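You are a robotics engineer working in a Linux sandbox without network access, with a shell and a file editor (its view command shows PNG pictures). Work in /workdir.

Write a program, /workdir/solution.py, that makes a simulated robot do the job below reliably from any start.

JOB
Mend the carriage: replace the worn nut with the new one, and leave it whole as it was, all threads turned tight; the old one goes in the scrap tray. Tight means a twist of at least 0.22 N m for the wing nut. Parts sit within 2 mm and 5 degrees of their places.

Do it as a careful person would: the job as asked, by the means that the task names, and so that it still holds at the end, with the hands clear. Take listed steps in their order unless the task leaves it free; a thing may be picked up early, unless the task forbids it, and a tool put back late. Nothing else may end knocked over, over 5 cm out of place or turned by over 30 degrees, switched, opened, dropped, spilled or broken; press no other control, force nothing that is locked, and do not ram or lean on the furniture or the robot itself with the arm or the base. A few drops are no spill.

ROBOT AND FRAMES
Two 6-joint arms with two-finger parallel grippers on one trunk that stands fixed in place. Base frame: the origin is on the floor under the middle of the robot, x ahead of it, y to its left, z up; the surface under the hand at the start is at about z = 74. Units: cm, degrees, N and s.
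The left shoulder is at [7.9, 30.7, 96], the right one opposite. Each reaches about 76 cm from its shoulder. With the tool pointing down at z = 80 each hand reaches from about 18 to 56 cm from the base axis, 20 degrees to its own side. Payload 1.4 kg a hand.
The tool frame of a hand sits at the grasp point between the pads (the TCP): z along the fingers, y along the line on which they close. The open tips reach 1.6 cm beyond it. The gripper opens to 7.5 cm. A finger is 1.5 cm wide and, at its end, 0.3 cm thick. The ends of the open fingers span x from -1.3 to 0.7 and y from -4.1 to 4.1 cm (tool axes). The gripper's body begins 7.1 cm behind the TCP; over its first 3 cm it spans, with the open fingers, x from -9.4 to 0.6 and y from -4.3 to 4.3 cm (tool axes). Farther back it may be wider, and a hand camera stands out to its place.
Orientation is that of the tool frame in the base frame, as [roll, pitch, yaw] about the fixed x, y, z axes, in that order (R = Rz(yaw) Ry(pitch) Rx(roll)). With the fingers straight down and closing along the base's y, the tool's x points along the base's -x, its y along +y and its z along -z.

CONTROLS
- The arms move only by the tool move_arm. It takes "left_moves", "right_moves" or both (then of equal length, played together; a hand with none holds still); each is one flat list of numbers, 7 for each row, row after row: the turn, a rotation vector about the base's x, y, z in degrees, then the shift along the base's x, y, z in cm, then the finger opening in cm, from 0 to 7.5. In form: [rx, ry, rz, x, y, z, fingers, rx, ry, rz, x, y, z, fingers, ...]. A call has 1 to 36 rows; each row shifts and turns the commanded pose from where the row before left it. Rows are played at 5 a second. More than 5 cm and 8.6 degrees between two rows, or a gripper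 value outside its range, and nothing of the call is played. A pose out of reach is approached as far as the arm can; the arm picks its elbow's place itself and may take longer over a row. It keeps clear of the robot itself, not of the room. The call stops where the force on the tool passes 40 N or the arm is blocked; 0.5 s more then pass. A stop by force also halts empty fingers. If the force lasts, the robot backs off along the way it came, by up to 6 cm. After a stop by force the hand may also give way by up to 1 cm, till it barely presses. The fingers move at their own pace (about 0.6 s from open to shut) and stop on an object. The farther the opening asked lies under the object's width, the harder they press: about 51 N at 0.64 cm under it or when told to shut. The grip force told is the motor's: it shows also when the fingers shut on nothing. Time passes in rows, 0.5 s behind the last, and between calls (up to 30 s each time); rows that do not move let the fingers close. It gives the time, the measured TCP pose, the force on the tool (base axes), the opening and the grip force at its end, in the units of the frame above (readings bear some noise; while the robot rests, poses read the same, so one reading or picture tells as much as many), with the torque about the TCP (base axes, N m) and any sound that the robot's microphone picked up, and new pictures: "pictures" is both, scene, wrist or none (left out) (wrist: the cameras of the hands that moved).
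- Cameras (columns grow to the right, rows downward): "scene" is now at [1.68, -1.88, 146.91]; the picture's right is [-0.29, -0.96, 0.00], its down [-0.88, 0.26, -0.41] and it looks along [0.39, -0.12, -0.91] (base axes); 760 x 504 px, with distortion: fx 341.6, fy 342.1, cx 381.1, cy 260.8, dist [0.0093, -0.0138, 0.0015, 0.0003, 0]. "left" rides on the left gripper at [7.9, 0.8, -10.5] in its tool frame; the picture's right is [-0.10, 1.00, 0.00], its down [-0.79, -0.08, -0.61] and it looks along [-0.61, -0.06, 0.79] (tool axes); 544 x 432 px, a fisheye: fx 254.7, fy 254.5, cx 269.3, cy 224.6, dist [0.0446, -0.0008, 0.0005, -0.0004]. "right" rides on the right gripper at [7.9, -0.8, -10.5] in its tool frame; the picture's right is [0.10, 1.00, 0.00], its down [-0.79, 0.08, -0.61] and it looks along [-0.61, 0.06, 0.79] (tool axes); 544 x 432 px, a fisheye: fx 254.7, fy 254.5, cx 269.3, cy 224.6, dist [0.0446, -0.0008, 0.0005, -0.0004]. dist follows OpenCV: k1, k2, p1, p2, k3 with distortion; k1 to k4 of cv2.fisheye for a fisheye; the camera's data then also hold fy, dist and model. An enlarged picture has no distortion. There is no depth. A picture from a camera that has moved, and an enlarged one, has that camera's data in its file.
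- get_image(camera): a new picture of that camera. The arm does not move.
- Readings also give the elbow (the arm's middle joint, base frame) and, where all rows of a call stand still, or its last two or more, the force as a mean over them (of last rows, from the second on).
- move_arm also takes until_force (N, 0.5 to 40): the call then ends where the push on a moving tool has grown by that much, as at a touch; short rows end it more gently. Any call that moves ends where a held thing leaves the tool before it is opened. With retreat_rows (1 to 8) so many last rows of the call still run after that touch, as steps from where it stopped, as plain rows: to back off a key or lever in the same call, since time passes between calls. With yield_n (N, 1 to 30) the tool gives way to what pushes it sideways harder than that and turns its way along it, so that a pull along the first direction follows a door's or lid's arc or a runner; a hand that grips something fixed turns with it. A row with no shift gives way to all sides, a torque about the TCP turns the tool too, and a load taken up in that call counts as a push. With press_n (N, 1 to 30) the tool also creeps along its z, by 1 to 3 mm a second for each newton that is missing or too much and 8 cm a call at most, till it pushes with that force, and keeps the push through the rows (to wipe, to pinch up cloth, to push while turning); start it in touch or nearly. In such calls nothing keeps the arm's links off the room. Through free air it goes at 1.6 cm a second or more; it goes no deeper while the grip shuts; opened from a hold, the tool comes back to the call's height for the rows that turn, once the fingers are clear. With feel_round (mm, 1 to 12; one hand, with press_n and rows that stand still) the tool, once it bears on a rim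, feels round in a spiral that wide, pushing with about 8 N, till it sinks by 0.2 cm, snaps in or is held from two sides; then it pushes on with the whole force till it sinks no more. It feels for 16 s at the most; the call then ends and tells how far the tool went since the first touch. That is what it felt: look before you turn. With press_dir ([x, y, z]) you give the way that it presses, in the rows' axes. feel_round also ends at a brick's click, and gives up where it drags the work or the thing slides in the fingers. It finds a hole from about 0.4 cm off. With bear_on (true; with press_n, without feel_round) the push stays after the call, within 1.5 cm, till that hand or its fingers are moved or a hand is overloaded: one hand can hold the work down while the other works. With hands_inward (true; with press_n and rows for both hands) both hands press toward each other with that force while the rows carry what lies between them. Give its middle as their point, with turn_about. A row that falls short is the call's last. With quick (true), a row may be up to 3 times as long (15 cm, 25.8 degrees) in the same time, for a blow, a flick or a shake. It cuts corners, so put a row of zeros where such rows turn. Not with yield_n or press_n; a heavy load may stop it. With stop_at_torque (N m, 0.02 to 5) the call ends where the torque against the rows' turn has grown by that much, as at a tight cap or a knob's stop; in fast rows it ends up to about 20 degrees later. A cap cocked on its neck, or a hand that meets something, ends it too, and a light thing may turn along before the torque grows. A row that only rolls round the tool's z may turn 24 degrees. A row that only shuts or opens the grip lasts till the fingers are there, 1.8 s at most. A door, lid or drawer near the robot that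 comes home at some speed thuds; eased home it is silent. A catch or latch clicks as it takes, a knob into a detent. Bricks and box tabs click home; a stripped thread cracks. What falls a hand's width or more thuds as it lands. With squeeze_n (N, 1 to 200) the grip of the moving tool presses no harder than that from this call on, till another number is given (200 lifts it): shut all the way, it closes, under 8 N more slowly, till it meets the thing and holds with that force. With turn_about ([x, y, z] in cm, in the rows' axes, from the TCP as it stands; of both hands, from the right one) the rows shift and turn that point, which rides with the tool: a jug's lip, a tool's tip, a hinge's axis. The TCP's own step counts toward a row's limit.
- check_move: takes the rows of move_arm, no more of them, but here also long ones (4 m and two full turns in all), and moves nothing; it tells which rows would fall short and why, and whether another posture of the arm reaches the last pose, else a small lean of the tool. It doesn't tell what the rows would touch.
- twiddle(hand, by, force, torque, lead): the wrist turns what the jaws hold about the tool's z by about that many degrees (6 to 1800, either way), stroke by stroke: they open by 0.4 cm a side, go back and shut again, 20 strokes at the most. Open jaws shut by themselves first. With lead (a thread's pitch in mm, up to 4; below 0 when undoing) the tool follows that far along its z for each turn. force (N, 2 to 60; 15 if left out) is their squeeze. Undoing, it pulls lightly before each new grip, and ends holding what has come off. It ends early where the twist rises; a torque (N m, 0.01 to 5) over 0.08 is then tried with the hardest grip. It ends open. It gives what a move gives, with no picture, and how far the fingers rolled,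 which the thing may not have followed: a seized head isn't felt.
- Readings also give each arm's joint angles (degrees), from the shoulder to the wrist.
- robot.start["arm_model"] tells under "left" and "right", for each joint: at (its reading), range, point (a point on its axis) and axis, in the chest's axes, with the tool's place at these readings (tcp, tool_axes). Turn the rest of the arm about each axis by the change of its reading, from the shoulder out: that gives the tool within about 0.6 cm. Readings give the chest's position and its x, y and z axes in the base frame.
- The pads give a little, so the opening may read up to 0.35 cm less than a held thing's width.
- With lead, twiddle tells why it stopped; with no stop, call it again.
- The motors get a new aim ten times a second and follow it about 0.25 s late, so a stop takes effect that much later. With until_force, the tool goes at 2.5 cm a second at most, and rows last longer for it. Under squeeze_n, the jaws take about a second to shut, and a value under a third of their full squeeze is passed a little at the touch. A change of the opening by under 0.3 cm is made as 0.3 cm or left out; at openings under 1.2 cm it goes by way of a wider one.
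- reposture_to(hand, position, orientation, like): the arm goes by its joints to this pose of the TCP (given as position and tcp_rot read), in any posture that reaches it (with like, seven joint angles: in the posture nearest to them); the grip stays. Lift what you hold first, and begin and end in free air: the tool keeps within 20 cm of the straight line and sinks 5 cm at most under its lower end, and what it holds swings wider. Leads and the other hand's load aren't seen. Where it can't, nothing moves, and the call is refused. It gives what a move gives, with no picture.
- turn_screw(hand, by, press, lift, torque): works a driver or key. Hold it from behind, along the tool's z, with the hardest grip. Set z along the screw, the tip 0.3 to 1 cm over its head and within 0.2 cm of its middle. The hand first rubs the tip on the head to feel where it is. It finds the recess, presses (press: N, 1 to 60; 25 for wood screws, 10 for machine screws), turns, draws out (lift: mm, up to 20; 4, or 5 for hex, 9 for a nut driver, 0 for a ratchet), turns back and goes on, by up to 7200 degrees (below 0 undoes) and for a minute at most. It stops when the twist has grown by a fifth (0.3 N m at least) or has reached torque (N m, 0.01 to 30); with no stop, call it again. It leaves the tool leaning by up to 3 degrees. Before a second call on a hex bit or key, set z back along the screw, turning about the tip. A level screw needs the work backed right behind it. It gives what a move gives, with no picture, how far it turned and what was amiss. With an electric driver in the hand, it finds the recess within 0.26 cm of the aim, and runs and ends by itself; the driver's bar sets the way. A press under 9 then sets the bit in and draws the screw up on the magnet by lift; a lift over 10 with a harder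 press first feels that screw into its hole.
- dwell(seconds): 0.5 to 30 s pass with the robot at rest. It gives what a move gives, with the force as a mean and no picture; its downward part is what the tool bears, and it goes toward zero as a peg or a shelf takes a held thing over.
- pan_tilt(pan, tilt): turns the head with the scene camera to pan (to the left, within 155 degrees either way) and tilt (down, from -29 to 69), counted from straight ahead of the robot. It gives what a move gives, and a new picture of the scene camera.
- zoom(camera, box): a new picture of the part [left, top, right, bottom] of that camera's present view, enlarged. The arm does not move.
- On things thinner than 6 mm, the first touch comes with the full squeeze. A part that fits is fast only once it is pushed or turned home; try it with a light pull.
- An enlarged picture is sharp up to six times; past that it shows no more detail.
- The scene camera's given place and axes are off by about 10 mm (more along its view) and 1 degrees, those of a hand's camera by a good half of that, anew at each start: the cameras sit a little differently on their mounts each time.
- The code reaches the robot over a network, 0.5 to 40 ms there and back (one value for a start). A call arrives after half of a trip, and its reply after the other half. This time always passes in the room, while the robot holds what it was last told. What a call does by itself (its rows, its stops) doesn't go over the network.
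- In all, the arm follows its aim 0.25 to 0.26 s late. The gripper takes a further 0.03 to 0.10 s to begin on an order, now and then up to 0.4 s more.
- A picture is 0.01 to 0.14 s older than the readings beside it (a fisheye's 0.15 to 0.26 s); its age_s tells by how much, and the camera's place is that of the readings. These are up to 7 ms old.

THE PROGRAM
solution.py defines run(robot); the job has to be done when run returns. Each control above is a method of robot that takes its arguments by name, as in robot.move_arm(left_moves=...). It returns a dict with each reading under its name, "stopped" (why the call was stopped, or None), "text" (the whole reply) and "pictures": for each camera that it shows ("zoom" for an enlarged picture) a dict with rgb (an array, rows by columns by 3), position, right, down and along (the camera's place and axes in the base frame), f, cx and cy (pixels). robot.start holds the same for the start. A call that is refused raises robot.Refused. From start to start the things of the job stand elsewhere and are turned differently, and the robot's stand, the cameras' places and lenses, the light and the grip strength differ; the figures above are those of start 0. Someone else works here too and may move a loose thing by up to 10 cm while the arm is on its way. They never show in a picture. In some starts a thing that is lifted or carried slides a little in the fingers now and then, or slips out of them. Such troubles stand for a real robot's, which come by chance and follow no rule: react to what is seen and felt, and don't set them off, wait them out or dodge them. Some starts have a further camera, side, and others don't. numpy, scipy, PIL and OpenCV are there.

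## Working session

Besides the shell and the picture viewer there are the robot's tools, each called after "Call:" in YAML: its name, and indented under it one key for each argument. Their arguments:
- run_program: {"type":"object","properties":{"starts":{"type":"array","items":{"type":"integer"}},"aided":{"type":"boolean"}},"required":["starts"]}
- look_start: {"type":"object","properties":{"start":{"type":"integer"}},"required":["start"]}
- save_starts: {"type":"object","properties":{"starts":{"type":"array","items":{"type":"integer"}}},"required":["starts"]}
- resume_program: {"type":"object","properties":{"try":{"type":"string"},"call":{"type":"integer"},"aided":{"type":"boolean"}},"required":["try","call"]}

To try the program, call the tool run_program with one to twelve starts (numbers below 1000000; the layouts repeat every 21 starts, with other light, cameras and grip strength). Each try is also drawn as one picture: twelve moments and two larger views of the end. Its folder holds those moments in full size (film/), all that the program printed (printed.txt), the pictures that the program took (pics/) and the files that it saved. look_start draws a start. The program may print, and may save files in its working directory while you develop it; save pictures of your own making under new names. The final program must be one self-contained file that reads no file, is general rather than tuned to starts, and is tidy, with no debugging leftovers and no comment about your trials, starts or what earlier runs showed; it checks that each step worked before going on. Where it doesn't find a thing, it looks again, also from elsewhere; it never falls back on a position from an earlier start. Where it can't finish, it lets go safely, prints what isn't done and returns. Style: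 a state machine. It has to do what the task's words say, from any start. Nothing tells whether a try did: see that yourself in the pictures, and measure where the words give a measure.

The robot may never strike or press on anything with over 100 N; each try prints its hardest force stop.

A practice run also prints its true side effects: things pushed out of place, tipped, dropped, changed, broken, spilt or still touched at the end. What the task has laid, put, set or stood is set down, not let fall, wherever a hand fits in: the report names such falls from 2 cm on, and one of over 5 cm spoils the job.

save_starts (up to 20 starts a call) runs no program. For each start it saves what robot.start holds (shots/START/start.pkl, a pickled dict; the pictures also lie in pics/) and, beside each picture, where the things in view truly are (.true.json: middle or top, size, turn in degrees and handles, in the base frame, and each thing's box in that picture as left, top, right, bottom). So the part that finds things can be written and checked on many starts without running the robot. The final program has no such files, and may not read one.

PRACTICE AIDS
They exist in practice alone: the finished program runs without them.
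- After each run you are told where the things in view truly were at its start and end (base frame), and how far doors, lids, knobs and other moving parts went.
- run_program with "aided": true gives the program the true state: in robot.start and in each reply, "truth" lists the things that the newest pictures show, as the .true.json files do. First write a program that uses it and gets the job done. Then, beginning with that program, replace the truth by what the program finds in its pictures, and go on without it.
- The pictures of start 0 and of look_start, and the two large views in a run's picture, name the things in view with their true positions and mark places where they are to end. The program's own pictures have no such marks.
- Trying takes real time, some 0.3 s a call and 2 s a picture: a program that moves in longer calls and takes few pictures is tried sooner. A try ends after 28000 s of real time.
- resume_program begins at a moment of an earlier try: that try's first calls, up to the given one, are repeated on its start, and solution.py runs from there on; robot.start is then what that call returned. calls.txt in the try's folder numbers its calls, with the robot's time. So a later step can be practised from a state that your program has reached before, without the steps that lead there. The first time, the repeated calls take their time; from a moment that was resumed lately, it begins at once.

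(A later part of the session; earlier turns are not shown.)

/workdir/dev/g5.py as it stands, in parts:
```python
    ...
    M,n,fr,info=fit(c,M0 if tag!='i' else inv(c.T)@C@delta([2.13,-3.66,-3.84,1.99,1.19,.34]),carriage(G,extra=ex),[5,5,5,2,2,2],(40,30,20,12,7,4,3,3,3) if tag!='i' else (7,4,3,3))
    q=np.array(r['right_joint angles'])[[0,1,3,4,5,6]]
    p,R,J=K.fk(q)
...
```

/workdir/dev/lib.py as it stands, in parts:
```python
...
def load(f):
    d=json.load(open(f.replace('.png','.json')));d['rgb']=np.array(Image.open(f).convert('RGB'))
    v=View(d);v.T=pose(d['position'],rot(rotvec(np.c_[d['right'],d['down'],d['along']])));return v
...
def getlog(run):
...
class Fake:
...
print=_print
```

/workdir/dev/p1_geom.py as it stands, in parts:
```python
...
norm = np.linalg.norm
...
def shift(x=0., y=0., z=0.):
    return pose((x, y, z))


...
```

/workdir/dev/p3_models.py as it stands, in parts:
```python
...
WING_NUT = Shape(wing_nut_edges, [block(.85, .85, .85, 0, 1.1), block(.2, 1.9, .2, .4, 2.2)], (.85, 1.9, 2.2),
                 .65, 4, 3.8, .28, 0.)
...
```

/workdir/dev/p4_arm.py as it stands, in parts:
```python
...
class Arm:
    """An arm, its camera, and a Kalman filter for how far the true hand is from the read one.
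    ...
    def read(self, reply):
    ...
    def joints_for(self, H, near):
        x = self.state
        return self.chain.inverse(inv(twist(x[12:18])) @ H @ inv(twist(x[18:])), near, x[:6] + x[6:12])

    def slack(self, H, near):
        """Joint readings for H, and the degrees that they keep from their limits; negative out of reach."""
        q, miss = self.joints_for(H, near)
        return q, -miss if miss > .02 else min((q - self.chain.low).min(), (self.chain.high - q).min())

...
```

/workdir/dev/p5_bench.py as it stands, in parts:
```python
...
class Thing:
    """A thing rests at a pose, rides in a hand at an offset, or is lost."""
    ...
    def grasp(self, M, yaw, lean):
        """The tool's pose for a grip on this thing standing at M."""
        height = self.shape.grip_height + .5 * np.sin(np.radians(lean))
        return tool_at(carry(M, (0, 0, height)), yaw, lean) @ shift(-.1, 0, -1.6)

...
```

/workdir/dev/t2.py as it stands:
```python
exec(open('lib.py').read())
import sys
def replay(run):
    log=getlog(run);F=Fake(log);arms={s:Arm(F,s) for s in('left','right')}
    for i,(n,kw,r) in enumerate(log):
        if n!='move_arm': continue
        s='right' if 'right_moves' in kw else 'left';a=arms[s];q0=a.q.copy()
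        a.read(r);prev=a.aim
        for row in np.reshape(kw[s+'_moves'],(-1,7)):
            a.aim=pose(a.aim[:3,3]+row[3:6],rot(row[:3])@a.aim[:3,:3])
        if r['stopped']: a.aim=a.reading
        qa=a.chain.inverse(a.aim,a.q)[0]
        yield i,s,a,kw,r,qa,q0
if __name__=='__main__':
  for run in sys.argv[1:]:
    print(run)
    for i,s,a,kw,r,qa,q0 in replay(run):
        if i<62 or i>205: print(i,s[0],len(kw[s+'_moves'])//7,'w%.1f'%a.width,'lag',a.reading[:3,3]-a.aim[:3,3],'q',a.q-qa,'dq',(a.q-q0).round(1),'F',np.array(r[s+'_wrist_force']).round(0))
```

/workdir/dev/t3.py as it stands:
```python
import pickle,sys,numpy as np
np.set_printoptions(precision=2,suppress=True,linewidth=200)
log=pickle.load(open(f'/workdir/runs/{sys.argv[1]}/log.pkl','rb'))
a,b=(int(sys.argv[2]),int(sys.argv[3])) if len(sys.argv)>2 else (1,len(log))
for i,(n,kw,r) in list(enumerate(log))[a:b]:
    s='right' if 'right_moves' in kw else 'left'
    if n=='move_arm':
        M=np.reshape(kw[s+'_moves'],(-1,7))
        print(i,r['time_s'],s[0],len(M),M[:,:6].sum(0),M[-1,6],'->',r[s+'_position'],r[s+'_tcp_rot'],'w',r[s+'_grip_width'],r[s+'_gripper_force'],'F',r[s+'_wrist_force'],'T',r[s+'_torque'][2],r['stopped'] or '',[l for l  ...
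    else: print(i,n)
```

```bash
cd /workdir/dev; grep -v "^  File\|^    [a-fh-su-z~]\|^     \|^Trace\|^$\|^<run\|stops so far" ../runs/022_start2/detail.txt | tail -32 | cut -c1-200; python3 t3.py 022_start2 222 249 | cut -c1-260
```

```text
  [199] l carriage 93 0.85 off [ 0.13 -0.2   0.17  0.07  0.06 -0.03]
  [199] l wing nut 97 0.97 [0.01 6.4  5.38] h57.6 t1.3  [([48.5, 3.4, 80.5], -32.0, 0)]
    grip yaw -121 tips w 3.74 h 0.575 sag -0.05 t 353.0
    [202] tug 0.17 F [-4.6, 3.3, -7.9]
  [206] l carriage 94 0.85 off [ 0.09 -0.26  0.12  0.06  0.01  0.02]
  [206] l wing nut 99 0.99 [0.01 6.4  5.44] h58.0 t1.4  [([48.5, 3.4, 80.6], 148.0, 0)]
    grip yaw -121 tips w 3.74 h 0.638 sag -0.03 t 367.7
    [209] tug 1.67 F [-0.3, 0.4, -0.2]
  [211] l wing nut 79 0.93 [0.1  6.59 7.15] h-121.5 t2.0 held, slid [-0.16  0.28 -0.44 -0.04 -0.01 -0.06] [([48.4, 3.6, 82.2], -31.0, 1)]
  [213] l wing nut 75 0.88 [ 0.16 16.82  1.64] h156.4 t0.3 held, slid [-0.17 -0.15  0.3  -0.01 -0.   -0.01] [([48.8, 13.7, 76.7], -114.0, 1)]
  [220] l wing nut 79 0.93 [ 0.1  16.87 -0.07] h155.9 t0.3 held, slid [0.07 0.01 0.04 0.02 0.   0.01] [([48.8, 13.7, 75.1], -114.0, 1)]
  [223] l wing nut 95 0.95 [ 0.27 16.89  0.07] h156.0 t0.6  [([48.8, 13.7, 75.1], -114.0, 0)]
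STATE take_off_plate call 223 t 390.4 cpu 21
  [227] l carriage 141 0.85 off [-0.17  0.24 -0.21  0.48 -0.8   0.08]
  [228] l keeper plate 129 0.97 [-0.03 -0.12  4.  ] h-0.1 t0.5  [([48.4, -3.0, 78.4], -90.0, 0)]
  [230] l carriage 144 0.98 off [ 0.5   0.92 -0.06  0.03 -0.07 -0.29]
  [231] l keeper plate 123 0.97 [-0.02 -0.12  4.06] h-0.1 t0.2  [([48.4, -3.0, 78.4], -90.0, 0)]
  [241] l carriage 128 0.98 off [-0.17  0.24  0.02  0.17 -0.27  0.23]
  [242] l keeper plate 103 0.95 [-0.06 -0.08  3.94] h-0.0 t0.4  [([48.4, -3.0, 78.4], -90.0, 0)]
   # 244 stopped in row 3 (left hand): the force on the tool passed its limit at 40 N (the readings are from after the stop); the commanded pose is now the measured one
take_off_plate: the left arm was stopped: stopped in row 3 (left hand): the force on the tool passed its limit at 40 N (the readings are from after the stop); the commanded pose is now the measured on
  at call 244 t 413.9
   # 246 stopped in row 7 (left hand): the force on the tool passed its limit at 40 N (the readings are from after the stop); the commanded pose is now the measured one
take_off_plate: the left arm was stopped: stopped in row 7 (left hand): the force on the tool passed its limit at 40 N (the readings are from after the stop); the commanded pose is now the measured on
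  at call 246 t 416.5
   # 248 stopped in row 5 (left hand): the force on the tool passed its limit at 40 N (the readings are from after the stop); the commanded pose is now the measured one
take_off_plate: the left arm was stopped: stopped in row 5 (left hand): the force on the tool passed its limit at 40 N (the readings are from after the stop); the commanded pose is now the measured on
  at call 248 t 418.8
 File "solution.py", line 632, in follow
During handling of the above exception, another exception occurred:
    try: _run(r)
SystemError: stop
222 390.4 l 8 [-0.   -0.    0.   -0.07  0.03  3.55] 5.4 -> [48.1, 13.18, 78.32] [-179.3, 21.2, 157.9] w 5.42 0.1 F [-0.3, 0.1, -0.4] T 0.01  []
223 zoom
224 393.0 l 8 [-0.   -0.   -0.   -0.08  0.03  3.26] 5.4 -> [48.05, 13.29, 81.56] [-179.4, 21.2, 157.7] w 5.42 0.1 F [-0.3, 0.9, -0.6] T 0.0  []
225 395.8 l 11 [  7.01  -0.25 -65.85  -0.02 -17.17   4.23] 6.6 -> [48.53, -3.96, 86.84] [174.9, 16.4, 90.6] w 6.61 0.0 F [-2.9, 2.4, -0.9] T 0.01  []
226 397.7 l 7 [ 1.2   1.12 -0.29 -0.4   0.02 -2.87] 6.6 -> [47.74, -3.63, 83.04] [177.2, 14.0, 90.8] w 6.61 0.1 F [4.1, -3.2, 1.3] T -0.01  []
227 zoom
228 zoom
229 399.8 l 7 [-1.68 -1.49 -0.15  0.81 -1.16 -2.06] 6.6 -> [48.68, -4.91, 81.21] [175.6, 15.8, 90.1] w 6.61 0.1 F [4.7, -2.8, 1.0] T 0.0  []
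230 zoom
231 zoom
232 401.5 l 4 [ 0.28  0.34  0.07 -0.03  0.05 -0.85] 6.6 -> [48.74, -4.86, 80.43] [175.7, 16.0, 90.3] w 6.61 0.1 F [6.0, -5.5, -0.7] T 0.02  []
233 402.8 l 4 [ 0.43  0.27 -0.04 -0.07  0.01 -0.06] 6.6 -> [48.61, -4.9, 80.66] [175.7, 15.7, 90.1] w 6.61 0.0 F [-5.1, 3.7, -0.1] T -0.03  []
234 404.1 l 4 [ 0.22  0.27  0.1   0.03  0.05 -0.29] 6.6 -> [49.2, -5.43, 81.24] [174.5, 16.6, 89.8] w 6.61 0.5 F [-5.6, 4.5, 0.1] T 0.03  []
235 405.5 l 4 [ 0.87  1.    0.09 -0.45  0.51 -0.84] 6.6 -> [48.42, -4.65, 79.86] [176.5, 14.9, 90.4] w 6.61 0.6 F [-4.6, 4.6, 0.2] T 0.05  []
236 406.9 l 4 [-0.31 -0.27  0.05  0.21 -0.12  0.52] 6.6 -> [48.76, -4.83, 80.15] [176.0, 15.3, 90.3] w 6.61 0.3 F [-4.2, 4.5, -0.3] T 0.05  []
237 408.2 l 4 [-0.02  0.08  0.04 -0.06  0.04  0.25] 6.6 -> [48.54, -4.65, 79.99] [176.5, 14.9, 90.4] w 6.61 0.1 F [4.6, -3.8, 1.3] T -0.01  []
238 409.7 l 1 [0. 0. 0. 0. 0. 0.] 0.0 -> [48.88, -4.69, 79.91] [175.7, 15.1, 90.2] w 5.78 50.2 F [1.1, -2.0, -0.6] T -0.04  []
239 410.4 l 1 [0. 0. 0. 0. 0. 0.] 0.0 -> [48.87, -4.69, 79.88] [175.7, 15.1, 90.2] w 5.78 49.4 F [0.1, -1.3, 0.1] T -0.03  []
240 411.3 l 1 [0. 0. 0. 0. 0. 0.] 6.6 -> [48.5, -4.46, 80.0] [176.5, 14.5, 90.7] w 6.57 0.2 F [1.5, -1.1, 0.6] T -0.03  []
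241 zoom
242 zoom
243 412.8 l 4 [-0.81 -0.45 -0.11  0.27 -0.42  0.67] 6.6 -> [48.55, -4.57, 80.61] [176.8, 15.1, 90.8] w 6.58 0.5 F [-9.9, 7.0, 1.0] T -0.01  []
244 413.9 l 4 [-0.37 -0.64 -0.13  0.23 -0.31  0.06] 6.6 -> [48.28, -4.33, 79.95] [177.1, 14.1, 90.5] w 6.57 0.1 F [5.8, -4.4, 1.0] T 0.0 stopped in row 3 (left hand): the force on the tool passed its limit at 40 N (the readings are from after the stop); the co
245 414.7 l 1 [0. 0. 0. 0. 0. 0.] 6.6 -> [48.39, -4.42, 79.74] [177.0, 14.2, 90.5] w 6.57 0.0 F [5.8, -4.1, -0.8] T 0.0  []
246 416.5 l 8 [-0.35 -0.44  0.01 -0.07  0.05  3.49] 6.6 -> [48.71, -4.4, 82.34] [175.3, 14.7, 89.8] w 6.57 0.0 F [6.1, -5.2, -0.4] T -0.03 stopped in row 7 (left hand): the force on the tool passed its limit at 40 N (the readings are from after the stop); the 
247 417.2 l 1 [0. 0. 0. 0. 0. 0.] 6.6 -> [48.27, -4.02, 81.39] [176.8, 13.6, 90.1] w 6.57 0.0 F [6.3, -4.8, -0.7] T 0.0  []
248 418.8 l 8 [-0.47 -0.59  0.   -0.16  0.13  3.52] 6.6 -> [48.59, -3.95, 82.35] [175.7, 13.9, 89.6] w 6.57 0.0 F [2.0, -2.1, -1.0] T -0.02 stopped in row 5 (left hand): the force on the tool passed its limit at 40 N (the readings are from after the stop); the
```

```bash
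cd /workdir/dev; cat > t6.py <<'E'
exec(open('t2.py').read().split("if __name__")[0].replace("if r['stopped']: a.aim","if r['stopped'] or 'out of reach' in r['text']: a.aim"))
run,a0,a1=sys.argv[1],int(sys.argv[2]),int(sys.argv[3])
for i,s,a,kw,r,qa,q0 in replay(run):
    if a0<=i<a1: print(i,s[0],len(kw[s+'_moves'])//7,'w%.1f'%a.width,'lag',a.reading[:3,3]-a.aim[:3,3],'qlag',(a.q-qa).round(1),'q',a.q.round(1),'read',np.array(r[s+'_joint angles'])[[1,3,4]],'F',np.array(r[s+'_wrist_force']).round(0),(r['stopped'] or '')[:20],'OOR'*('out of reach' in r['text']))
E
python3 t6.py 022_start2 222 250; python3 t6.py 022_start1 218 232;python3 t6.py 022_start0 560 590; python3 -c "
exec(open('lib.py').read())
a=Arm(Fake(getlog('022_start2')),'left');print(a.chain.low,a.chain.high,a.chain.home);print(getlog('022_start2')[0][2]['arm_model']['left'])"; grep -n "PLAN\|WINDOW" ../runs/022_start*/detail.txt | cut -c1-150
```

```text
222 l 8 w5.4 lag [-0.07 -0.06 -0.63] qlag [-0.1  0.8  0.2 -0.8 -0.4  0. ] q [21.5 41.3 94.8 22.7 89.1 -0.5] read [41.3 94.9 22.6] F [-0.  0. -0.]  
224 l 8 w5.4 lag [-0.04  0.02 -0.65] qlag [-0.1  0.7  0.4 -0.9 -0.4 -0.2] q [21.4 37.6 92.9 28.3 89.1 -0.8] read [37.6 92.9 28.3] F [-0.  1. -1.]  
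225 l 11 w6.6 lag [ 0.46 -0.06  0.4 ] qlag [-0.3 -2.   3.2 -2.7 -0.2  0. ] q [ 39.3  67.5  24.7  73.2  80.9 -48.2] read [67.8 24.2 73.4] F [-3.  2. -1.]  
226 l 7 w6.6 lag [ 0.07  0.25 -0.53] qlag [-0.3 -0.6  2.3 -1.6 -0.  -0.1] q [ 39.6  68.1  32.   68.6  81.2 -48.3] read [68.2 31.8 68.7] F [ 4. -3.  1.]  
229 l 7 w6.6 lag [ 0.2   0.13 -0.3 ] qlag [-0.3  0.6 -0.5 -0.  -0.1 -0.2] q [ 39.9  71.3  30.   65.   80.9 -48.3] read [71.2 30.1 64.9] F [ 5. -3.  1.]  
232 l 4 w6.6 lag [ 0.3   0.13 -0.23] qlag [-0.4 -0.4  1.3 -1.4 -0.3 -0.2] q [ 39.8  71.1  32.2  63.   80.7 -48.2] read [71.3 31.8 63.2] F [ 6. -6. -1.]  
233 l 4 w6.6 lag [0.24 0.08 0.05] qlag [-0.3 -1.4  2.7 -2.  -0.3 -0.3] q [ 40.   71.2  31.5  63.8  80.9 -48.2] read [71.5 30.9 64.2] F [-5.  4. -0.]  
234 l 4 w6.6 lag [ 0.8  -0.5   0.92] qlag [-0.2 -0.9  0.  -1.6 -0.2 -0.2] q [ 40.   72.7  27.3  65.   81.  -48.2] read [72.8 27.1 65.1] F [-6.  4.  0.]  
235 l 4 w6.6 lag [ 0.48 -0.23  0.38] qlag [-0.2 -0.3 -0.2 -0.8 -0.2 -0.3] q [ 39.9  72.3  31.   64.3  81.  -48.2] read [72.5 30.5 64.5] F [-5.  5.  0.]  
236 l 4 w6.6 lag [ 0.61 -0.29  0.15] qlag [-0.2  0.  -0.3 -1.2 -0.1 -0.3] q [ 39.9  73.2  28.6  65.2  81.  -48.3] read [73.5 28.  65.4] F [-4.  4. -0.]  
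237 l 4 w6.6 lag [ 0.45 -0.15 -0.26] qlag [-0.2  0.3  0.1 -1.3 -0.1 -0.4] q [ 39.9  73.   29.2  65.3  81.  -48.3] read [73.2 28.8 65.5] F [ 5. -4.  1.]  
238 l 1 w5.8 lag [ 0.79 -0.19 -0.34] qlag [-0.3  0.1  0.7 -2.4  0.3 -0.6] q [ 39.8  72.9  29.8  64.2  81.3 -48.5] read [73.  29.5 64.4] F [ 1. -2. -1.]  
239 l 1 w5.8 lag [ 0.78 -0.19 -0.37] qlag [-0.3  0.1  0.9 -2.5  0.3 -0.5] q [ 39.8  72.8  30.   64.1  81.3 -48.5] read [73.  29.5 64.4] F [ 0. -1.  0.]  
240 l 1 w6.6 lag [ 0.41  0.04 -0.25] qlag [-0.2 -0.1  0.8 -1.4  0.3 -0.2] q [ 39.8  72.7  29.9  65.3  81.4 -48.1] read [72.9 29.4 65.5] F [ 2. -1.  1.]  
243 l 4 w6.6 lag [ 0.19  0.35 -0.32] qlag [-0.4 -0.9  2.6 -1.6 -0.  -0.2] q [ 39.7  73.2  27.5  67.   80.7 -48.1] read [73.5 26.7 67.4] F [-10.   7.   1.]  
244 l 4 w6.6 lag [0. 0. 0.] qlag [0. 0. 0. 0. 0. 0.] q [ 39.8  73.1  29.2  66.3  81.2 -48.4] read [73.4 28.6 66.7] F [ 6. -4.  1.] stopped in row 3 (le 
245 l 1 w6.6 lag [ 0.11 -0.09 -0.21] qlag [-0.   0.6 -0.8  0.  -0.   0. ] q [ 39.8  73.7  28.4  66.4  81.2 -48.4] read [73.7 28.3 66.4] F [ 6. -4. -1.]  
246 l 8 w6.6 lag [0. 0. 0.] qlag [0. 0. 0. 0. 0. 0.] q [ 39.8  71.2  27.7  68.   81.8 -48.8] read [71.6 26.8 68.5] F [ 6. -5. -0.] stopped in row 7 (le 
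247 l 1 w6.6 lag [-0.44  0.38 -0.95] qlag [-0.   1.1 -0.3  1.  -0.1 -0.1] q [ 39.8  72.3  27.4  69.   81.7 -48.9] read [72.6 26.8 69.3] F [ 6. -5. -1.]  
248 l 8 w6.6 lag [0. 0. 0.] qlag [0. 0. 0. 0. 0. 0.] q [ 39.6  70.9  28.1  68.8  82.1 -49.4] read [71.1 27.6 69. ] F [ 2. -2. -1.] stopped in row 5 (le 
218 r 6 w3.7 lag [ 0.52  0.27 -1.69] qlag [-0.2  4.  -4.2  0.1 -0.6 -0.2] q [ 32.   75.3  21.3  86.9  72.4 -94.6] read [74.5 22.9 86.1] F [ 5.  3. -3.]  
219 r 5 w3.7 lag [0.43 0.16 0.4 ] qlag [-0.3  0.5 -1.9  0.5 -0.5 -0.2] q [ 32.   71.6  29.1  82.2  72.5 -94.6] read [71.3 29.7 81.9] F [-6. -4.  1.]  
220 r 1 w5.4 lag [0.31 0.13 0.33] qlag [-0.2  0.1 -1.1  0.2 -0.4 -0.2] q [ 32.1  71.2  29.9  81.9  72.6 -94.6] read [71.1 30.4 81.6] F [-1. -1.  0.]  
221 r 14 w5.4 lag [ 0.12 -0.28 -0.05] qlag [-0.3 -1.3  2.6 -1.7  0.  -0.3] q [ 35.   68.4  34.8  78.5 109.1  88.9] read [68.5 34.7 78.6] F [ 4.  1. -1.]  
223 r 4 w5.4 lag [ 0.14 -0.41 -0.27] qlag [-0.5 -1.2  2.9 -2.  -0.  -0.3] q [ 35.1  68.9  35.3  78.3 109.1  88.7] read [68.9 35.5 78.2] F [-5. -3.  1.]  
224 r 4 w5.4 lag [ 0.22 -0.3  -0.03] qlag [-0.4 -1.   2.  -1.4  0.2 -0.3] q [ 35.4  69.5  33.2  79.7 109.3  88.5] read [69.6 33.  79.8] F [3. 1. 0.]  
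225 r 4 w5.4 lag [ 0.18 -0.26 -0.1 ] qlag [-0.3 -0.9  1.9 -1.4  0.3 -0.3] q [ 35.5  69.3  34.2  79.  109.3  88.6] read [69.3 34.1 79.1] F [-1. -1.  0.]  
226 r 1 w3.6 lag [ 0.56 -0.02 -0.25] qlag [-0.3 -0.2  1.  -1.9  0.2  0. ] q [ 35.4  70.   33.2  78.6 109.3  88.8] read [69.9 33.3 78.6] F [-1. -1.  0.]  
227 r 24 w3.6 lag [ 0.32 -0.05  0.18] qlag [-0.2 -0.  -0.4 -0.1 -0.  -0.1] q [ 32.1  70.9  30.6  81.9  72.9 -94.4] read [70.9 30.7 81.9] F [7. 4. 2.]  
228 r 6 w3.6 lag [ 0.06 -0.3  -0.6 ] qlag [-0.3  0.8 -0.2  0.1 -0.  -0.2] q [ 32.   72.5  24.1  88.   72.9 -94.5] read [73.6 22.1 89.1] F [ 3.  2. -1.]  
229 r 1 w3.6 lag [-0.13 -0.39 -0.53] qlag [-0.3  0.3  0.6  0.1 -0.  -0.2] q [ 32.   72.   25.   88.   72.9 -94.4] read [72.9 23.3 88.9] F [ 1.  1. -0.]  
231 r 14 w3.6 lag [ 0.17 -0.2  -0.31] qlag [-0.6  0.3  0.4 -0.8 -0.7 -0.3] q [41.8 40.3 99.4 24.6 90.1 -1.9] read [40.4 99.4 24.6] F [ 1. -0. -0.]  
560 r 1 w3.7 lag [0.03 0.11 0.4 ] qlag [ 0.1  0.1 -1.2  1.4 -0.5 -1.4] q [21.9 39.8 89.8 32.8 99.8 29.9] read [39.8 89.9 32.7] F [ 2. -1.  1.]  
561 r 1 w3.7 lag [0.   0.12 0.38] qlag [ 0.1  0.1 -1.1  1.3 -0.5 -1.8] q [ 22.   40.1  89.4  33.6 100.9  33.5] read [40.  89.4 33.5] F [-4. -4.  0.]  
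562 r 1 w5.4 lag [0.16 0.36 0.53] qlag [ 0.3  0.2 -1.7  1.7 -0.1 -0.1] q [ 22.2  40.2  88.8  33.9 101.3  35.3] read [40.1 88.9 33.9] F [-4. -2. -1.]  
564 r 8 w5.4 lag [0.  0.4 0.1] qlag [ 0.5  0.8 -1.7  1.6  0.1  0.2] q [ 22.4  37.6  85.5  40.3 101.5  35.5] read [37.6 85.7 40.2] F [ 0. -1. -2.]  
565 r 6 w5.4 lag [0.11 0.41 0.09] qlag [ 0.4  1.  -2.   1.6  0.   0.1] q [ 22.3  36.5  83.   43.9 101.4  35.4] read [36.4 83.1 43.8] F [ 1. -0. -1.]  
566 r 13 w5.4 lag [0. 0. 0.] qlag [0. 0. 0. 0. 0. 0.] q [44.1 74.8 21.7 62.1 91.6  3.3] read [74.8 21.6 62.1] F [-4. -4. -1.]  OOR
567 r 1 w5.4 lag [-0.2  -0.16  0.13] qlag [ 0.  -0.4  0.4  0.5 -0.   0. ] q [44.1 74.4 22.1 62.6 91.6  3.3] read [74.4 22.2 62.5] F [-4. -4. -1.]  
568 r 8 w5.4 lag [-0.62 -0.51 -1.81] qlag [ 0.   1.8  0.   1.1 -0.1 -0. ] q [44.1 76.  15.  69.5 91.5  3.3] read [76.9 13.3 70.4] F [ 1.  0. -2.]  
570 r 4 w5.4 lag [-0.42 -0.24 -0.4 ] qlag [ 0.1  1.8 -2.9  2.4  0.1 -0.1] q [43.9 79.8 15.3 66.6 91.1  2. ] read [80.5 13.9 67.2] F [ 1.  0. -0.]  
571 r 5 w5.4 lag [-0.04  0.16  0.62] qlag [  0.2   4.3 -10.2   6.1   0.   -0.2] q [43.8 79.6 15.8 63.8 90.9  1.9] read [79.5 16.  63.7] F [-1. -1.  0.]  
574 r 1 w5.4 lag [-0.01  0.18  0.68] qlag [  0.1   4.6 -11.    6.5  -0.1  -0.3] q [43.7 79.9 15.  64.2 90.8  1.9] read [80.1 14.7 64.3] F [-1.  0.  2.]  
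575 r 8 w5.4 lag [-0.38 -0.09 -0.86] qlag [  0.2   6.  -10.6   6.5  -0.   -0.3] q [43.8 77.1 16.3 66.6 90.9  1.9] read [78.  14.4 67.6] F [ 1.  0. -2.]  
577 r 19 w5.4 lag [-0.29  0.06 -0.44] qlag [ 0.2  0.7  0.4  0.3  0.5 -0.1] q [-21.6  10.   98.7  69.8  91.7 -19.9] read [ 9.9 98.8 69.8] F [-1.  1. -0.]  
578 l 12 w7.5 lag [0.03 0.23 0.23] qlag [-0.3 -0.1 -0.3  0.5 -0.1 -0.2] q [ 28.2  37.9  67.1  62.8 100.   27.1] read [37.7 67.3 62.7] F [ 5. -2.  1.]  
582 l 12 w7.5 lag [ 0.13 -0.24  0.06] qlag [ 0.4  0.1 -0.3  0.2 -0.   0.8] q [-13.5   8.8 100.2  75.   91.1 -12.7] read [  8.8 100.2  74.9] F [-0. -0. -0.]  
583 r 20 w5.4 lag [0. 0. 0.] qlag [0. 0. 0. 0. 0. 0.] q [43.6 76.  19.7 64.3 91.1  2.5] read [76.1 19.7 64.3] F [-3. -3.  1.]  OOR
584 r 1 w5.4 lag [-0.23 -0.28 -0.61] qlag [-0.   1.6 -2.1  1.7  0.  -0.1] q [43.6 77.7 17.5 66.  91.1  2.4] read [77.6 17.7 65.9] F [-1.  0.  0.]  
585 r 8 w5.4 lag [-0.25 -0.26 -0.52] qlag [ 0.   0.8 -0.6  0.9  0.  -0.2] q [43.6 75.  15.  70.2 91.1  2.4] read [75.8 13.4 71. ] F [-1. -0. -0.]  
587 r 4 w5.4 lag [-0.25 -0.38 -0.93] qlag [-0.   0.9  0.   0.5  0.2 -0.1] q [43.8 79.9 15.  65.8 91.   2.2] read [80.  14.7 66. ] F [ 0.  1. -2.]  
../runs/022_start0/detail.txt:17:WINDOW right 18 -67.5 112.5
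../runs/022_start0/detail.txt:54:WINDOW right 18 -52.5 127.5
../runs/022_start0/detail.txt:101:PLAN worn nut (2.46, 'right', 12, 30, '[ 49.58 -43.18  74.4 ] h-46.0 t0.0')
../runs/022_start0/detail.txt:111:PLAN new nut (6.49, 'right', 36, 30, '[47.43 -6.2  77.2 ] h-1.0 t0.0')
../runs/022_start0/detail.txt:124:PLAN keeper plate (3.28, 'right', 12, 89, '[47.43 -6.2  78.  ] h-1.0 t0.0')
../runs/022_start0/detail.txt:136:PLAN wing nut (2.27, 'right', 12, 15, '[ 47.32 -12.59  79.5 ] h-165.0 t0.0')
../runs/022_start0/detail.txt:147:WINDOW right 18 -67.5 112.5
../runs/022_start0/detail.txt:180:PLAN wing nut (3.48, 'right', 18, 44, '[47.54  0.2  79.5 ] h-142.5 t0.0')
../runs/022_start0/detail.txt:211:PLAN wing nut (3.49, 'right', 18, 44, '[47.54  0.2  79.5 ] h-142.5 t0.0')
../runs/022_start0/detail.txt:235:PLAN wing nut (3.85, 'right', 18, 44, '[47.54  0.2  79.5 ] h37.5 t0.0')
../runs/022_start0/detail.txt:266:PLAN wing nut (4.16, 'right', 18, 44, '[47.54  0.2  79.5 ] h37.5 t0.0')
../runs/022_start0/detail.txt:278:WINDOW right 18 -52.5 127.5
../runs/022_start1/detail.txt:15:WINDOW right 18 -67.5 112.5
../runs/022_start1/detail.txt:52:WINDOW right 18 -52.5 127.5
../runs/022_start13/detail.txt:12:WINDOW right 18 -60.0 120.0
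../runs/022_start13/detail.txt:49:WINDOW left 18 -120.0 60.0
../runs/022_start13/detail.txt:93:PLAN worn nut (2.8, 'right', 12, 38, '[ 48.92 -35.35  74.4 ] h-47.2 t0.0')
../runs/022_start13/detail.txt:124:PLAN worn nut (3.44, 'right', 18, 38, '[ 48.92 -35.35  74.4 ] h-47.2 t0.0')
../runs/022_start13/detail.txt:133:PLAN new nut (3.18, 'left', 12, 22, '[47.7   1.21 77.2 ] h-2.2 t0.0')
../runs/022_start13/detail.txt:181:PLAN new nut (2.4, 'left', 12, -30, '[47.7   1.21 77.2 ] h-2.2 t0.0')
../runs/022_start13/detail.txt:192:PLAN keeper plate (3.2, 'left', 12, -92, '[47.7   1.21 78.  ] h-2.2 t0.0')
../runs/022_start13/detail.txt:204:PLAN wing nut (2.5, 'right', 12, 21, '[47.45 -5.18 79.5 ] h-172.5 t0.0')
../runs/022_start13/detail.txt:214:WINDOW right 18 -60.0 120.0
../runs/022_start13/detail.txt:248:PLAN wing nut (2.31, 'left', 12, -15, '[47.95  7.61 79.5 ] h165.0 t0.0')
../runs/022_start13/detail.txt:259:WINDOW left 18 -120.0 60.0
../runs/022_start13/detail.txt:291:WINDOW left 18 -120.0 60.0
../runs/022_start15/detail.txt:17:WINDOW left 24 -90.0 22.5
../runs/022_start15/detail.txt:77:WINDOW left 18 -112.5 67.5
../runs/022_start15/detail.txt:128:PLAN worn nut (5.41, 'right', 30, 38, '[ 55.05 -30.63  74.4 ] h-40.2 t0.0')
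../runs/022_start15/detail.txt:138:PLAN new nut (3.9, 'left', 18, 22, '[53.65  6.75 77.2 ] h-2.7 t0.0')
../runs/022_start15/detail.txt:150:PLAN keeper plate (4.27, 'left', 18, -93, '[53.65  6.75 78.  ] h-2.7 t0.0')
../runs/022_start15/detail.txt:161:PLAN wing nut (4.25, 'left', 24, -37, '[53.35  0.35 79.5 ] h142.5 t0.0')
../runs/022_start15/detail.txt:173:WINDOW right 24 -22.5 82.5
../runs/022_start15/detail.txt:231:PLAN wing nut (2.38, 'left', 12, -29, '[53.95 13.14 79.5 ] h165.0 t0.0')
../runs/022_start15/detail.txt:244:WINDOW left 18 -112.5 67.5
../runs/022_start2/detail.txt:14:WINDOW right 18 -67.5 112.5
../runs/022_start2/detail.txt:81:WINDOW left 18 -120.0 60.0
../runs/022_start25/detail.txt:14:WINDOW left 18 -120.0 60.0
../runs/022_start25/detail.txt:51:WINDOW left 18 -105.0 75.0
../runs/022_start25/detail.txt:101:PLAN worn nut (3.61, 'right', 18, 45, '[ 49.46 -24.42  74.4 ] h-39.6 t0.0')
../runs/022_start25/detail.txt:112:PLAN new nut (3.19, 'left', 12, 45, '[48.04 12.03 77.2 ] h-2.1 t0.0')
../runs/022_start25/detail.txt:136:PLAN keeper plate (3.28, 'left', 12, -92, '[48.04 12.03 78.  ] h-2.1 t0.0')
../runs/022_start25/detail.txt:149:PLAN wing nut (3.32, 'left', 18, -36, '[47.8   5.64 79.5 ] h150.0 t0.0')
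../runs/022_start25/detail.txt:161:WINDOW left 18 -120.0 60.0
../runs/022_start25/detail.txt:192:PLAN wing nut (2.29, 'left', 12, 1, '[48.27 18.43 79.5 ] h165.0 t0.0')
../runs/022_start25/detail.txt:204:WINDOW left 18 -105.0 75.0
../runs/022_start6/detail.txt:13:WINDOW left 18 -120.0 60.0
../runs/022_start6/detail.txt:50:WINDOW left 18 -105.0 75.0
../runs/022_start6/detail.txt:97:PLAN worn nut (4.52, 'right', 24, 38, '[ 49.76 -25.9   74.4 ] h-33.5 t0.0')
../runs/022_start6/detail.txt:109:PLAN new nut (4.73, 'left', 24, -30, '[49.18 11.02 77.2 ] h176.5 t0.0')
../runs/022_start6/detail.txt:123:PLAN keeper plate (3.37, 'left', 12, -94, '[49.18 11.02 78.  ] h-3.5 t0.0')
../runs/022_start6/detail.txt:148:PLAN keeper plate (3.4, 'left', 12, -94, '[49.18 11.02 78.  ] h-3.5 t0.0')
../runs/022_start6/detail.txt:159:PLAN wing nut (3.32, 'left', 18, -35, '[48.79  4.63 79.5 ] h150.0 t0.0')
../runs/022_start6/detail.txt:171:WINDOW left 18 -120.0 60.0
../runs/022_start6/detail.txt:203:PLAN wing nut (2.27, 'left', 12, -1, '[49.58 17.41 79.5 ] h165.0 t0.0')
../runs/022_start6/detail.txt:215:WINDOW left 18 -105.0 75.0
../runs/022_start9/detail.txt:11:WINDOW left 18 -112.5 67.5
../runs/022_start9/detail.txt:49:WINDOW left 18 -97.5 82.5
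../runs/022_start9/detail.txt:93:PLAN worn nut (7.52, 'right', 42, 45, '[ 58.49 -21.86  74.4 ] h-28.7 t0.0')
../runs/022_start9/detail.txt:102:PLAN worn nut (2.38, 'right', 12, 38, '[ 58.49 -21.86  74.4 ] h-36.2 t0.0')
../runs/022_start9/detail.txt:111:PLAN new nut (2.84, 'left', 12, -60, '[54.58 14.94 77.2 ] h-178.7 t0.0')
../runs/022_start9/detail.txt:123:PLAN keeper plate (3.61, 'left', 12, -89, '[54.58 14.94 78.  ] h1.3 t0.0')
../runs/022_start9/detail.txt:134:PLAN wing nut (2.26, 'left', 12, -28, '[54.73  8.54 79.5 ] h157.5 t0.0')
../runs/022_start9/detail.txt:145:WINDOW left 18 -112.5 67.5
../runs/022_start9/detail.txt:187:PLAN wing nut (2.32, 'left', 12, 8, '[54.44 21.34 79.5 ] h172.5 t0.0')
../runs/022_start9/detail.txt:199:WINDOW left 18 -97.5 82.5Traceback (most recent call last):
  File "<string>", line 2, in <module>
    exec(open('lib.py').read())
    ~~~~^^^^^^^^^^^^^^^^^^^^^^^
  File "<string>", line 3, in <module>
    a=Arm(Fake(getlog('022_start2')),'left');print(a.chain.low,a.chain.high,a.chain.home);print(getlog('022_start2')[0][2]['arm_model']['left'])
                                                  ^^^^^^^^
NameError: name '__file__' is not defined. Did you mean: '__name__'?
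```

View /workdir/runs/022_start2/film.png

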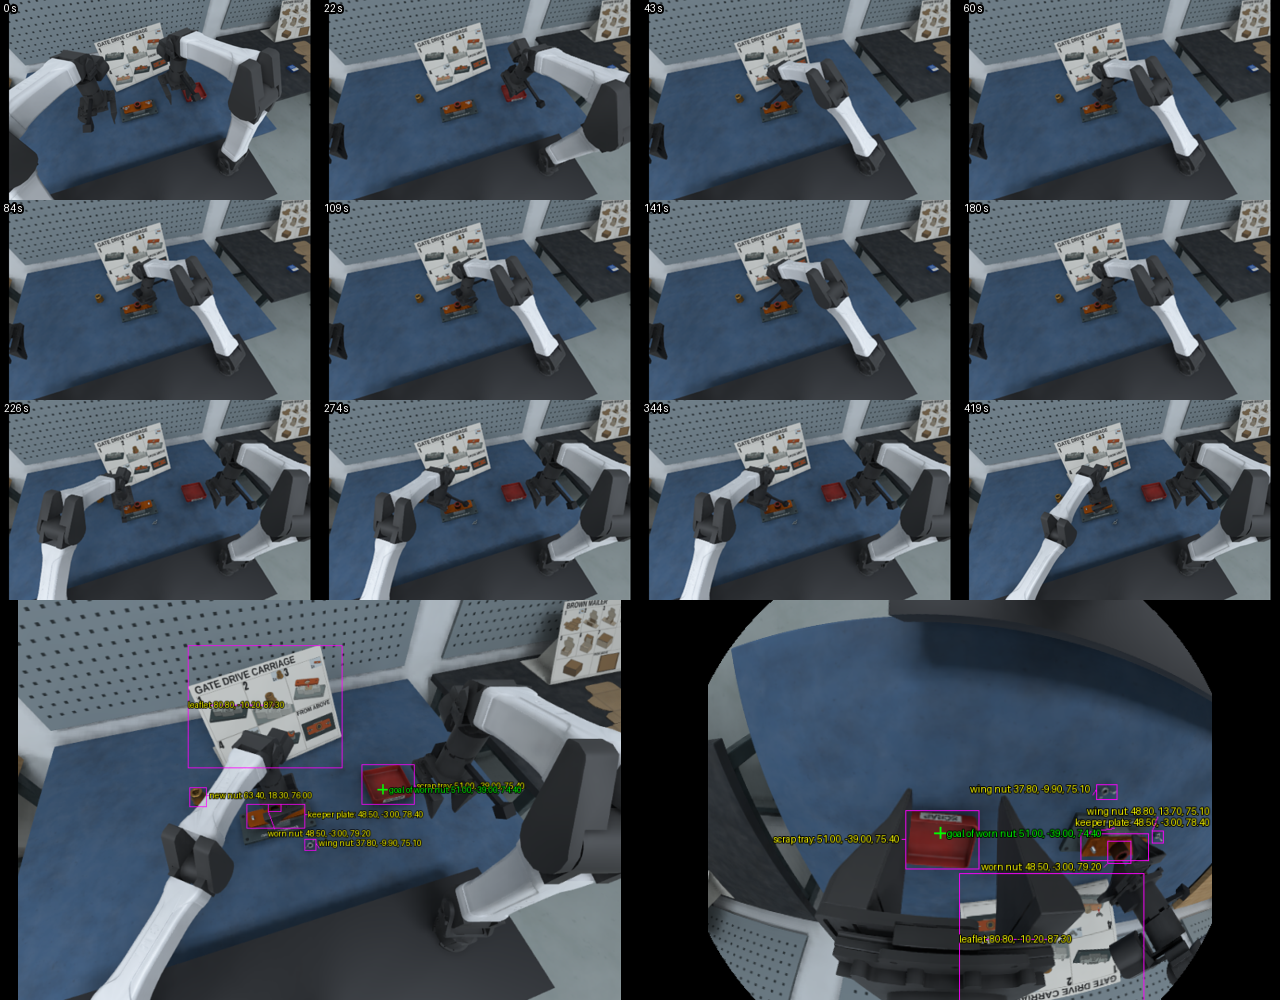

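```bash
cd /workdir/dev; python3 - <<'E'
import pickle
log=pickle.load(open('/workdir/runs/022_start2/log.pkl','rb'))
print(log[0][2]['arm_model']['left'])
for n in (234,244,246): print(log[n][1]);print(log[n][2]['text']);print()
log=pickle.load(open('/workdir/runs/022_start0/log.pkl','rb'))
for n in (566,583): print([l for l in log[n][2]['text'].split('\n') if 'reach' in l or 'joint' in l])
E
```

```text
{'at': [33.17, 19.65, 0.0, 81.49, 78.23, 89.96, 33.19], 'range': [[-148.0, 173.0], [-88.0, 118.0], [0.0, 0.0], [2.0, 175.0], [-88.0, 88.0], [2.0, 178.0], [-118.0, 118.0]], 'point': [[6.0, 30.0, -4.09], [7.67, 28.9, 0.0], [7.67, 28.9, 0.0], [15.1, 24.05, 24.86], [36.2, 10.26, 26.01], [39.57, 8.06, 18.66], [36.3, 10.19, 15.08]], 'axis': [[0.0, 0.0, -1.0], [0.5471, 0.837, 0.0], [0.0, 0.0, 0.0], [0.5471, 0.837, 0.0], [0.5471, 0.837, 0.0], [0.837, -0.5471, 0.0109], [-0.0087, 0.0066, 0.9999]], 'slides': [False, False, False, False, False, False, False], 'tcp': [32.01, 10.11, 1.95], 'tool_axes': [[-1.0, -0.0003, -0.0087], [-0.0003, 1.0, -0.0066], [0.0087, -0.0066, -0.9999]]}
{'left_moves': [0.05447533923027837, 0.06638157148887033, 0.024909736309760507, 0.007228003541996486, 0.012992934699368242, -0.0724281838812999, 6.6, 0.05533962472344973, 0.06742330209256554, 0.02488080146477565, 0.007727074830214065, 0.012586176571270258, -0.07236567135026917, 6.6, 0.05533079163881685, 0.06741299727807673, 0.024883202253308843, 0.007814882612684926, 0.01251516988058654, -0.07235786577209069, 6.6, 0.055292828968709774, 0.06736712531173251, 0.02488667640023628, 0.00789507721610505, 0.01245023646124821, -0.07235067544785068, 6.6], 'pictures': 'none'}
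time_s: 404.1
left_position: [49.2, -5.43, 81.24]
left_tcp_rot: [174.5, 16.6, 89.8]
left_wrist_force: [-5.6, 4.5, 0.1]
left_torque: [-0.03, -0.05, 0.03]
left_grip_width: 6.61
left_gripper_force: 0.5
left_joint angles: [40.0, 72.8, 0.0, 27.1, 65.1, 81.0, -48.2]
left_elbow: [26.79, 12.51, 103.82]
right_position: [27.41, -37.35, 95.77]
right_tcp_rot: [178.1, 1.3, 177.0]
right_wrist_force: [0.6, -0.3, 1.1]
right_torque: [0.01, 0.01, -0.03]
right_grip_width: 5.38
right_gripper_force: 0.0
right_joint angles: [-17.7, -1.2, 0.0, 110.7, 69.8, 87.9, -14.7]
right_elbow: [7.39, -30.38, 122.4]
left joints allow a turn about the tool's z of: [70.0, 0.0]
chest position: [0.02, 0.0, 96.0]
chest axes: [[1.0, 0.0, 0.0], [0.0, 1.0, 0.0], [0.0, 0.0, 1.0]]
head pan, tilt: [-17.9, 55.8]
stops so far: 1, the hardest at 40 N

{'left_moves': [-0.09296963492361203, -0.16035838440345415, -0.031294464851311085, 0.05641992440676802, -0.07811041412855069, 0.016079322907486926, 6.6, -0.09315399058942878, -0.1605961577593931, -0.03126533710372376, 0.05670456718876693, -0.07835336771058365, 0.016094608767701857, 6.6, -0.09313486731314968, -0.16058274751097812, -0.031254937480649524, 0.0568246737814917, -0.07845447992111954, 0.016120713314606405, 6.6, -0.0932104761171135, -0.16068455178564725, -0.03124059254649677, 0.056900087349319506, -0.07851999393947207, 0.016141865893928298, 6.6], 'pictures': 'none'}
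time_s: 413.9
left_position: [48.28, -4.33, 79.95]
left_tcp_rot: [177.1, 14.1, 90.5]
left_wrist_force: [5.8, -4.4, 1.0]
left_torque: [0.03, -0.01, 0.0]
left_grip_width: 6.57
left_gripper_force: 0.1
left_joint angles: [39.8, 73.4, 0.0, 28.6, 66.7, 81.2, -48.4]
left_elbow: [26.98, 12.51, 103.62]
right_position: [27.41, -37.36, 95.77]
right_tcp_rot: [178.1, 1.3, 177.0]
right_wrist_force: [-0.5, -0.4, -0.2]
right_torque: [0.0, -0.01, 0.0]
right_grip_width: 5.38
right_gripper_force: 0.0
right_joint angles: [-17.7, -1.2, 0.0, 110.7, 69.8, 87.9, -14.7]
right_elbow: [7.39, -30.38, 122.4]
left joints allow a turn about the tool's z of: [70.0, -10.0]
chest position: [0.02, 0.0, 96.0]
chest axes: [[1.0, 0.0, 0.0], [0.0, 1.0, 0.0], [0.0, 0.0, 1.0]]
head pan, tilt: [-17.9, 55.8]
stops so far: 2, the hardest at 40 N
stopped in row 3 (left hand): the force on the tool passed its limit at 40 N (the readings are from after the stop); the commanded pose is now the measured one

{'left_moves': [0.0, 0.0, 0.0, 0.005082026667999173, -0.004143944412002831, 0.1338940061049101, 6.6, 0.0012546654696173204, 0.0015143511288274812, -3.978606916786098e-05, 0.0187420586885807, -0.015403800584660843, 0.38198723862970496, 6.6, -0.0018950529826200488, -0.0023711190578719673, 5.622439783080977e-05, 0.03695949605070581, -0.030540383265927673, 0.5746272318435786, 6.6, -0.05887527425181069, -0.07258771062452467, 0.0013029615170082587, 0.037244463746148426, -0.0314908299027703, 0.6816417148305334, 6.6, -0.11858943726214592, -0.14627749426904993, 0.0026587261796936004, -0.041465903050514896, 0.0333694868996961, 0.6657067925156781, 6.6, -0.10639975480900807, -0.1313616720774021, 0.0024231699631917657, -0.03726366823477889, 0.029964206188832776, 0.5630147670359378, 6.6, -0.04479131630074151, -0.05547466127348484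, 0.0004907367839576799, -0.0731692239305346, 0.06073125333792717, 0.3596887304347547, 6.6, -0.024502491979278715, -0.030495465721276604, 0.00047548052048129215, -0.014245757600932052, 0.011626561934892088, 0.1321511378106095, 6.6], 'pictures': 'none'}
time_s: 416.5
left_position: [48.71, -4.4, 82.34]
left_tcp_rot: [175.3, 14.7, 89.8]
left_wrist_force: [6.1, -5.2, -0.4]
left_torque: [0.03, 0.0, -0.03]
left_grip_width: 6.57
left_gripper_force: 0.0
left_joint angles: [39.8, 71.6, 0.0, 26.8, 68.5, 81.8, -48.9]
left_elbow: [26.8, 12.71, 104.39]
right_position: [27.41, -37.36, 95.77]
right_tcp_rot: [178.1, 1.3, 177.0]
right_wrist_force: [-0.6, -0.1, -0.2]
right_torque: [-0.01, 0.01, 0.0]
right_grip_width: 5.38
right_gripper_force: 0.1
right_joint angles: [-17.7, -1.2, 0.0, 110.7, 69.8, 87.9, -14.7]
right_elbow: [7.39, -30.38, 122.4]
left joints allow a turn about the tool's z of: [70.0, 0.0]
chest position: [0.02, 0.0, 96.0]
chest axes: [[1.0, 0.0, 0.0], [0.0, 1.0, 0.0], [0.0, 0.0, 1.0]]
head pan, tilt: [-17.9, 55.8]
stops so far: 3, the hardest at 40 N
stopped in row 7 (left hand): the force on the tool passed its limit at 40 N (the readings are from after the stop); the commanded pose is now the measured one

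['left_joint angles: [-13.8, 8.0, 0.0, 100.6, 75.6, 91.1, -13.7]', 'right_joint angles: [44.1, 74.8, 0.0, 21.6, 62.1, 91.6, 3.4]', "right hand out of reach, approached as far as the arm can: row 13 (row 13: the arm can't take that pose from this posture; short by 0.5 cm and 1.0 degrees)", "right joints allow a turn about the tool's z of: [110.0, -120.0]"]
['left_joint angles: [-13.5, 8.8, 0.0, 100.2, 74.9, 91.1, -12.7]', 'right_joint angles: [43.6, 76.1, 0.0, 19.7, 64.3, 91.2, 2.5]', "right hand out of reach, approached as far as the arm can: row 20 (row 20: the arm can't take that pose from this posture; short by 0.6 cm and 0.0 degrees)", "right joints allow a turn about the tool's z of: [110.0, -120.0]"]
```

```bash
cd /workdir/dev; cat > t7.py <<'E'
exec(open('lib.py').read())
F=Fake(getlog('022_start2'));arms=[Arm(F,s) for s in('left','right')]
c=arms[0].chain;u,v=c.points[2]-c.points[1],c.points[3]-c.points[2];bend=np.degrees(np.arccos(u@v/norm(u)/norm(v)));print('straight',c.home[2]-bend)
w=Thing('w',WING_NUT)
for a in arms: a.chain.low[2]=15
for p in((53.5,.6),(53.5,5.6),(53.5,10.6),(48.5,-1.6),(48.5,3.4),(48.5,5.6),(48.5,-9.4)):
  for lean in (18,24,30,36):
    out=[]
    for a in arms:
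      el=[]
      ys=np.arange(-135,136,2.5)
      for y in ys:
        H=w.grasp(shift(*p,79.3),y,lean);q,m=a.joints_for(H,a.chain.home)
        ok=m<.02 and min(np.delete(q-a.chain.low,2).min(),(a.chain.high-q).min())>2
        el.append(q[2] if ok else 0)
      el=np.array(el)
      out.append(a.side[0]+' '+' '.join(f'{t}:{ys[el>t].min():.0f}..{ys[el>t].max():.0f}({np.ptp(ys[el>t]):.0f})' if (el>t).any() else '-' for t in(17,32,40)))
    print(p,lean,' | '.join(out))
E
python3 t7.py
```

```text
straight 13.744306963600451
(53.5, 0.6) 18 l 17:-62..-2(60) - - | r - - -
(53.5, 0.6) 24 l 17:-90..25(115) 32:-82..20(102) 40:-75..12(88) | r 17:-18..85(102) 32:-12..78(90) 40:-2..68(70)
(53.5, 0.6) 30 l 17:-98..35(132) 32:-95..30(125) 40:-90..25(115) | r 17:-30..95(125) 32:-25..90(115) 40:-20..85(105)
(53.5, 0.6) 36 l 17:-102..38(140) 32:-98..35(132) 40:-95..32(128) | r 17:-35..100(135) 32:-30..98(128) 40:-28..92(120)
(53.5, 5.6) 18 l 17:-105..50(155) 32:-92..40(132) 40:-82..28(110) | r - - -
(53.5, 5.6) 24 l 17:-108..52(160) 32:-102..48(150) 40:-95..40(135) | r - - -
(53.5, 5.6) 30 l 17:-108..55(162) 32:-105..50(155) 40:-100..45(145) | r 17:-5..78(82) 32:2..72(70) 40:10..65(55)
(53.5, 5.6) 36 l 17:-108..55(162) 32:-105..50(155) 40:-102..48(150) | r 17:-15..90(105) 32:-12..85(98) 40:-8..82(90)
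(53.5, 10.6) 18 l 17:-128..82(210) 32:-120..78(198) 40:-110..65(175) | r - - -
(53.5, 10.6) 24 l 17:-118..75(192) 32:-115..70(185) 40:-110..65(175) | r - - -
(53.5, 10.6) 30 l 17:-115..70(185) 32:-112..68(180) 40:-108..62(170) | r - - -
(53.5, 10.6) 36 l 17:-112..68(180) 32:-110..65(175) 40:-108..62(170) | r 17:8..72(65) 32:15..68(52) 40:22..60(38)
(48.5, -1.6) 18 l 17:-120..48(168) 32:-110..38(148) 40:-98..25(122) | r 17:-72..135(208) 32:-68..135(202) 40:-58..125(182)
(48.5, -1.6) 24 l 17:-120..48(168) 32:-115..42(158) 40:-110..35(145) | r 17:-62..130(192) 32:-60..128(188) 40:-55..122(178)
(48.5, -1.6) 30 l 17:-120..48(168) 32:-118..42(160) 40:-112..40(152) | r 17:-60..128(188) 32:-58..125(182) 40:-52..120(172)
(48.5, -1.6) 36 l 17:-120..48(168) 32:-118..42(160) 40:-112..40(152) | r 17:-55..122(178) 32:-55..122(178) 40:-52..120(172)
(48.5, 3.4) 18 l 17:-135..80(215) 32:-135..80(215) 40:-135..75(210) | r 17:-28..105(132) 32:-18..92(110) 40:-2..80(82)
(48.5, 3.4) 24 l 17:-135..72(208) 32:-135..70(205) 40:-130..65(195) | r 17:-38..112(150) 32:-30..108(138) 40:-25..100(125)
(48.5, 3.4) 30 l 17:-130..65(195) 32:-130..65(195) 40:-125..60(185) | r 17:-40..115(155) 32:-35..112(148) 40:-30..108(138)
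(48.5, 3.4) 36 l 17:-125..60(185) 32:-125..60(185) 40:-122..58(180) | r 17:-40..115(155) 32:-38..112(150) 40:-32..110(142)
(48.5, 5.6) 18 l 17:-135..82(218) 32:-135..82(218) 40:-135..82(218) | r 17:0..80(80) 32:18..62(45) -
(48.5, 5.6) 24 l 17:-135..80(215) 32:-135..80(215) 40:-135..78(212) | r 17:-22..102(125) 32:-15..95(110) 40:-8..88(95)
(48.5, 5.6) 30 l 17:-132..72(205) 32:-132..72(205) 40:-130..70(200) | r 17:-30..108(138) 32:-25..105(130) 40:-20..100(120)
(48.5, 5.6) 36 l 17:-128..68(195) 32:-128..68(195) 40:-125..65(190) | r 17:-32..112(145) 32:-30..108(138) 40:-25..105(130)
(48.5, -9.4) 18 l - - - | r 17:-88..135(222) 32:-88..135(222) 40:-88..135(222)
(48.5, -9.4) 24 l 17:-78..-10(68) 32:-65..-20(45) - | r 17:-82..135(218) 32:-82..135(218) 40:-82..135(218)
(48.5, -9.4) 30 l 17:-95..10(105) 32:-90..5(95) 40:-85..0(85) | r 17:-80..132(212) 32:-80..132(212) 40:-80..132(212)
(48.5, -9.4) 36 l 17:-102..18(120) 32:-100..15(115) 40:-95..10(105) | r 17:-78..128(205) 32:-78..128(205) 40:-78..128(205)
```

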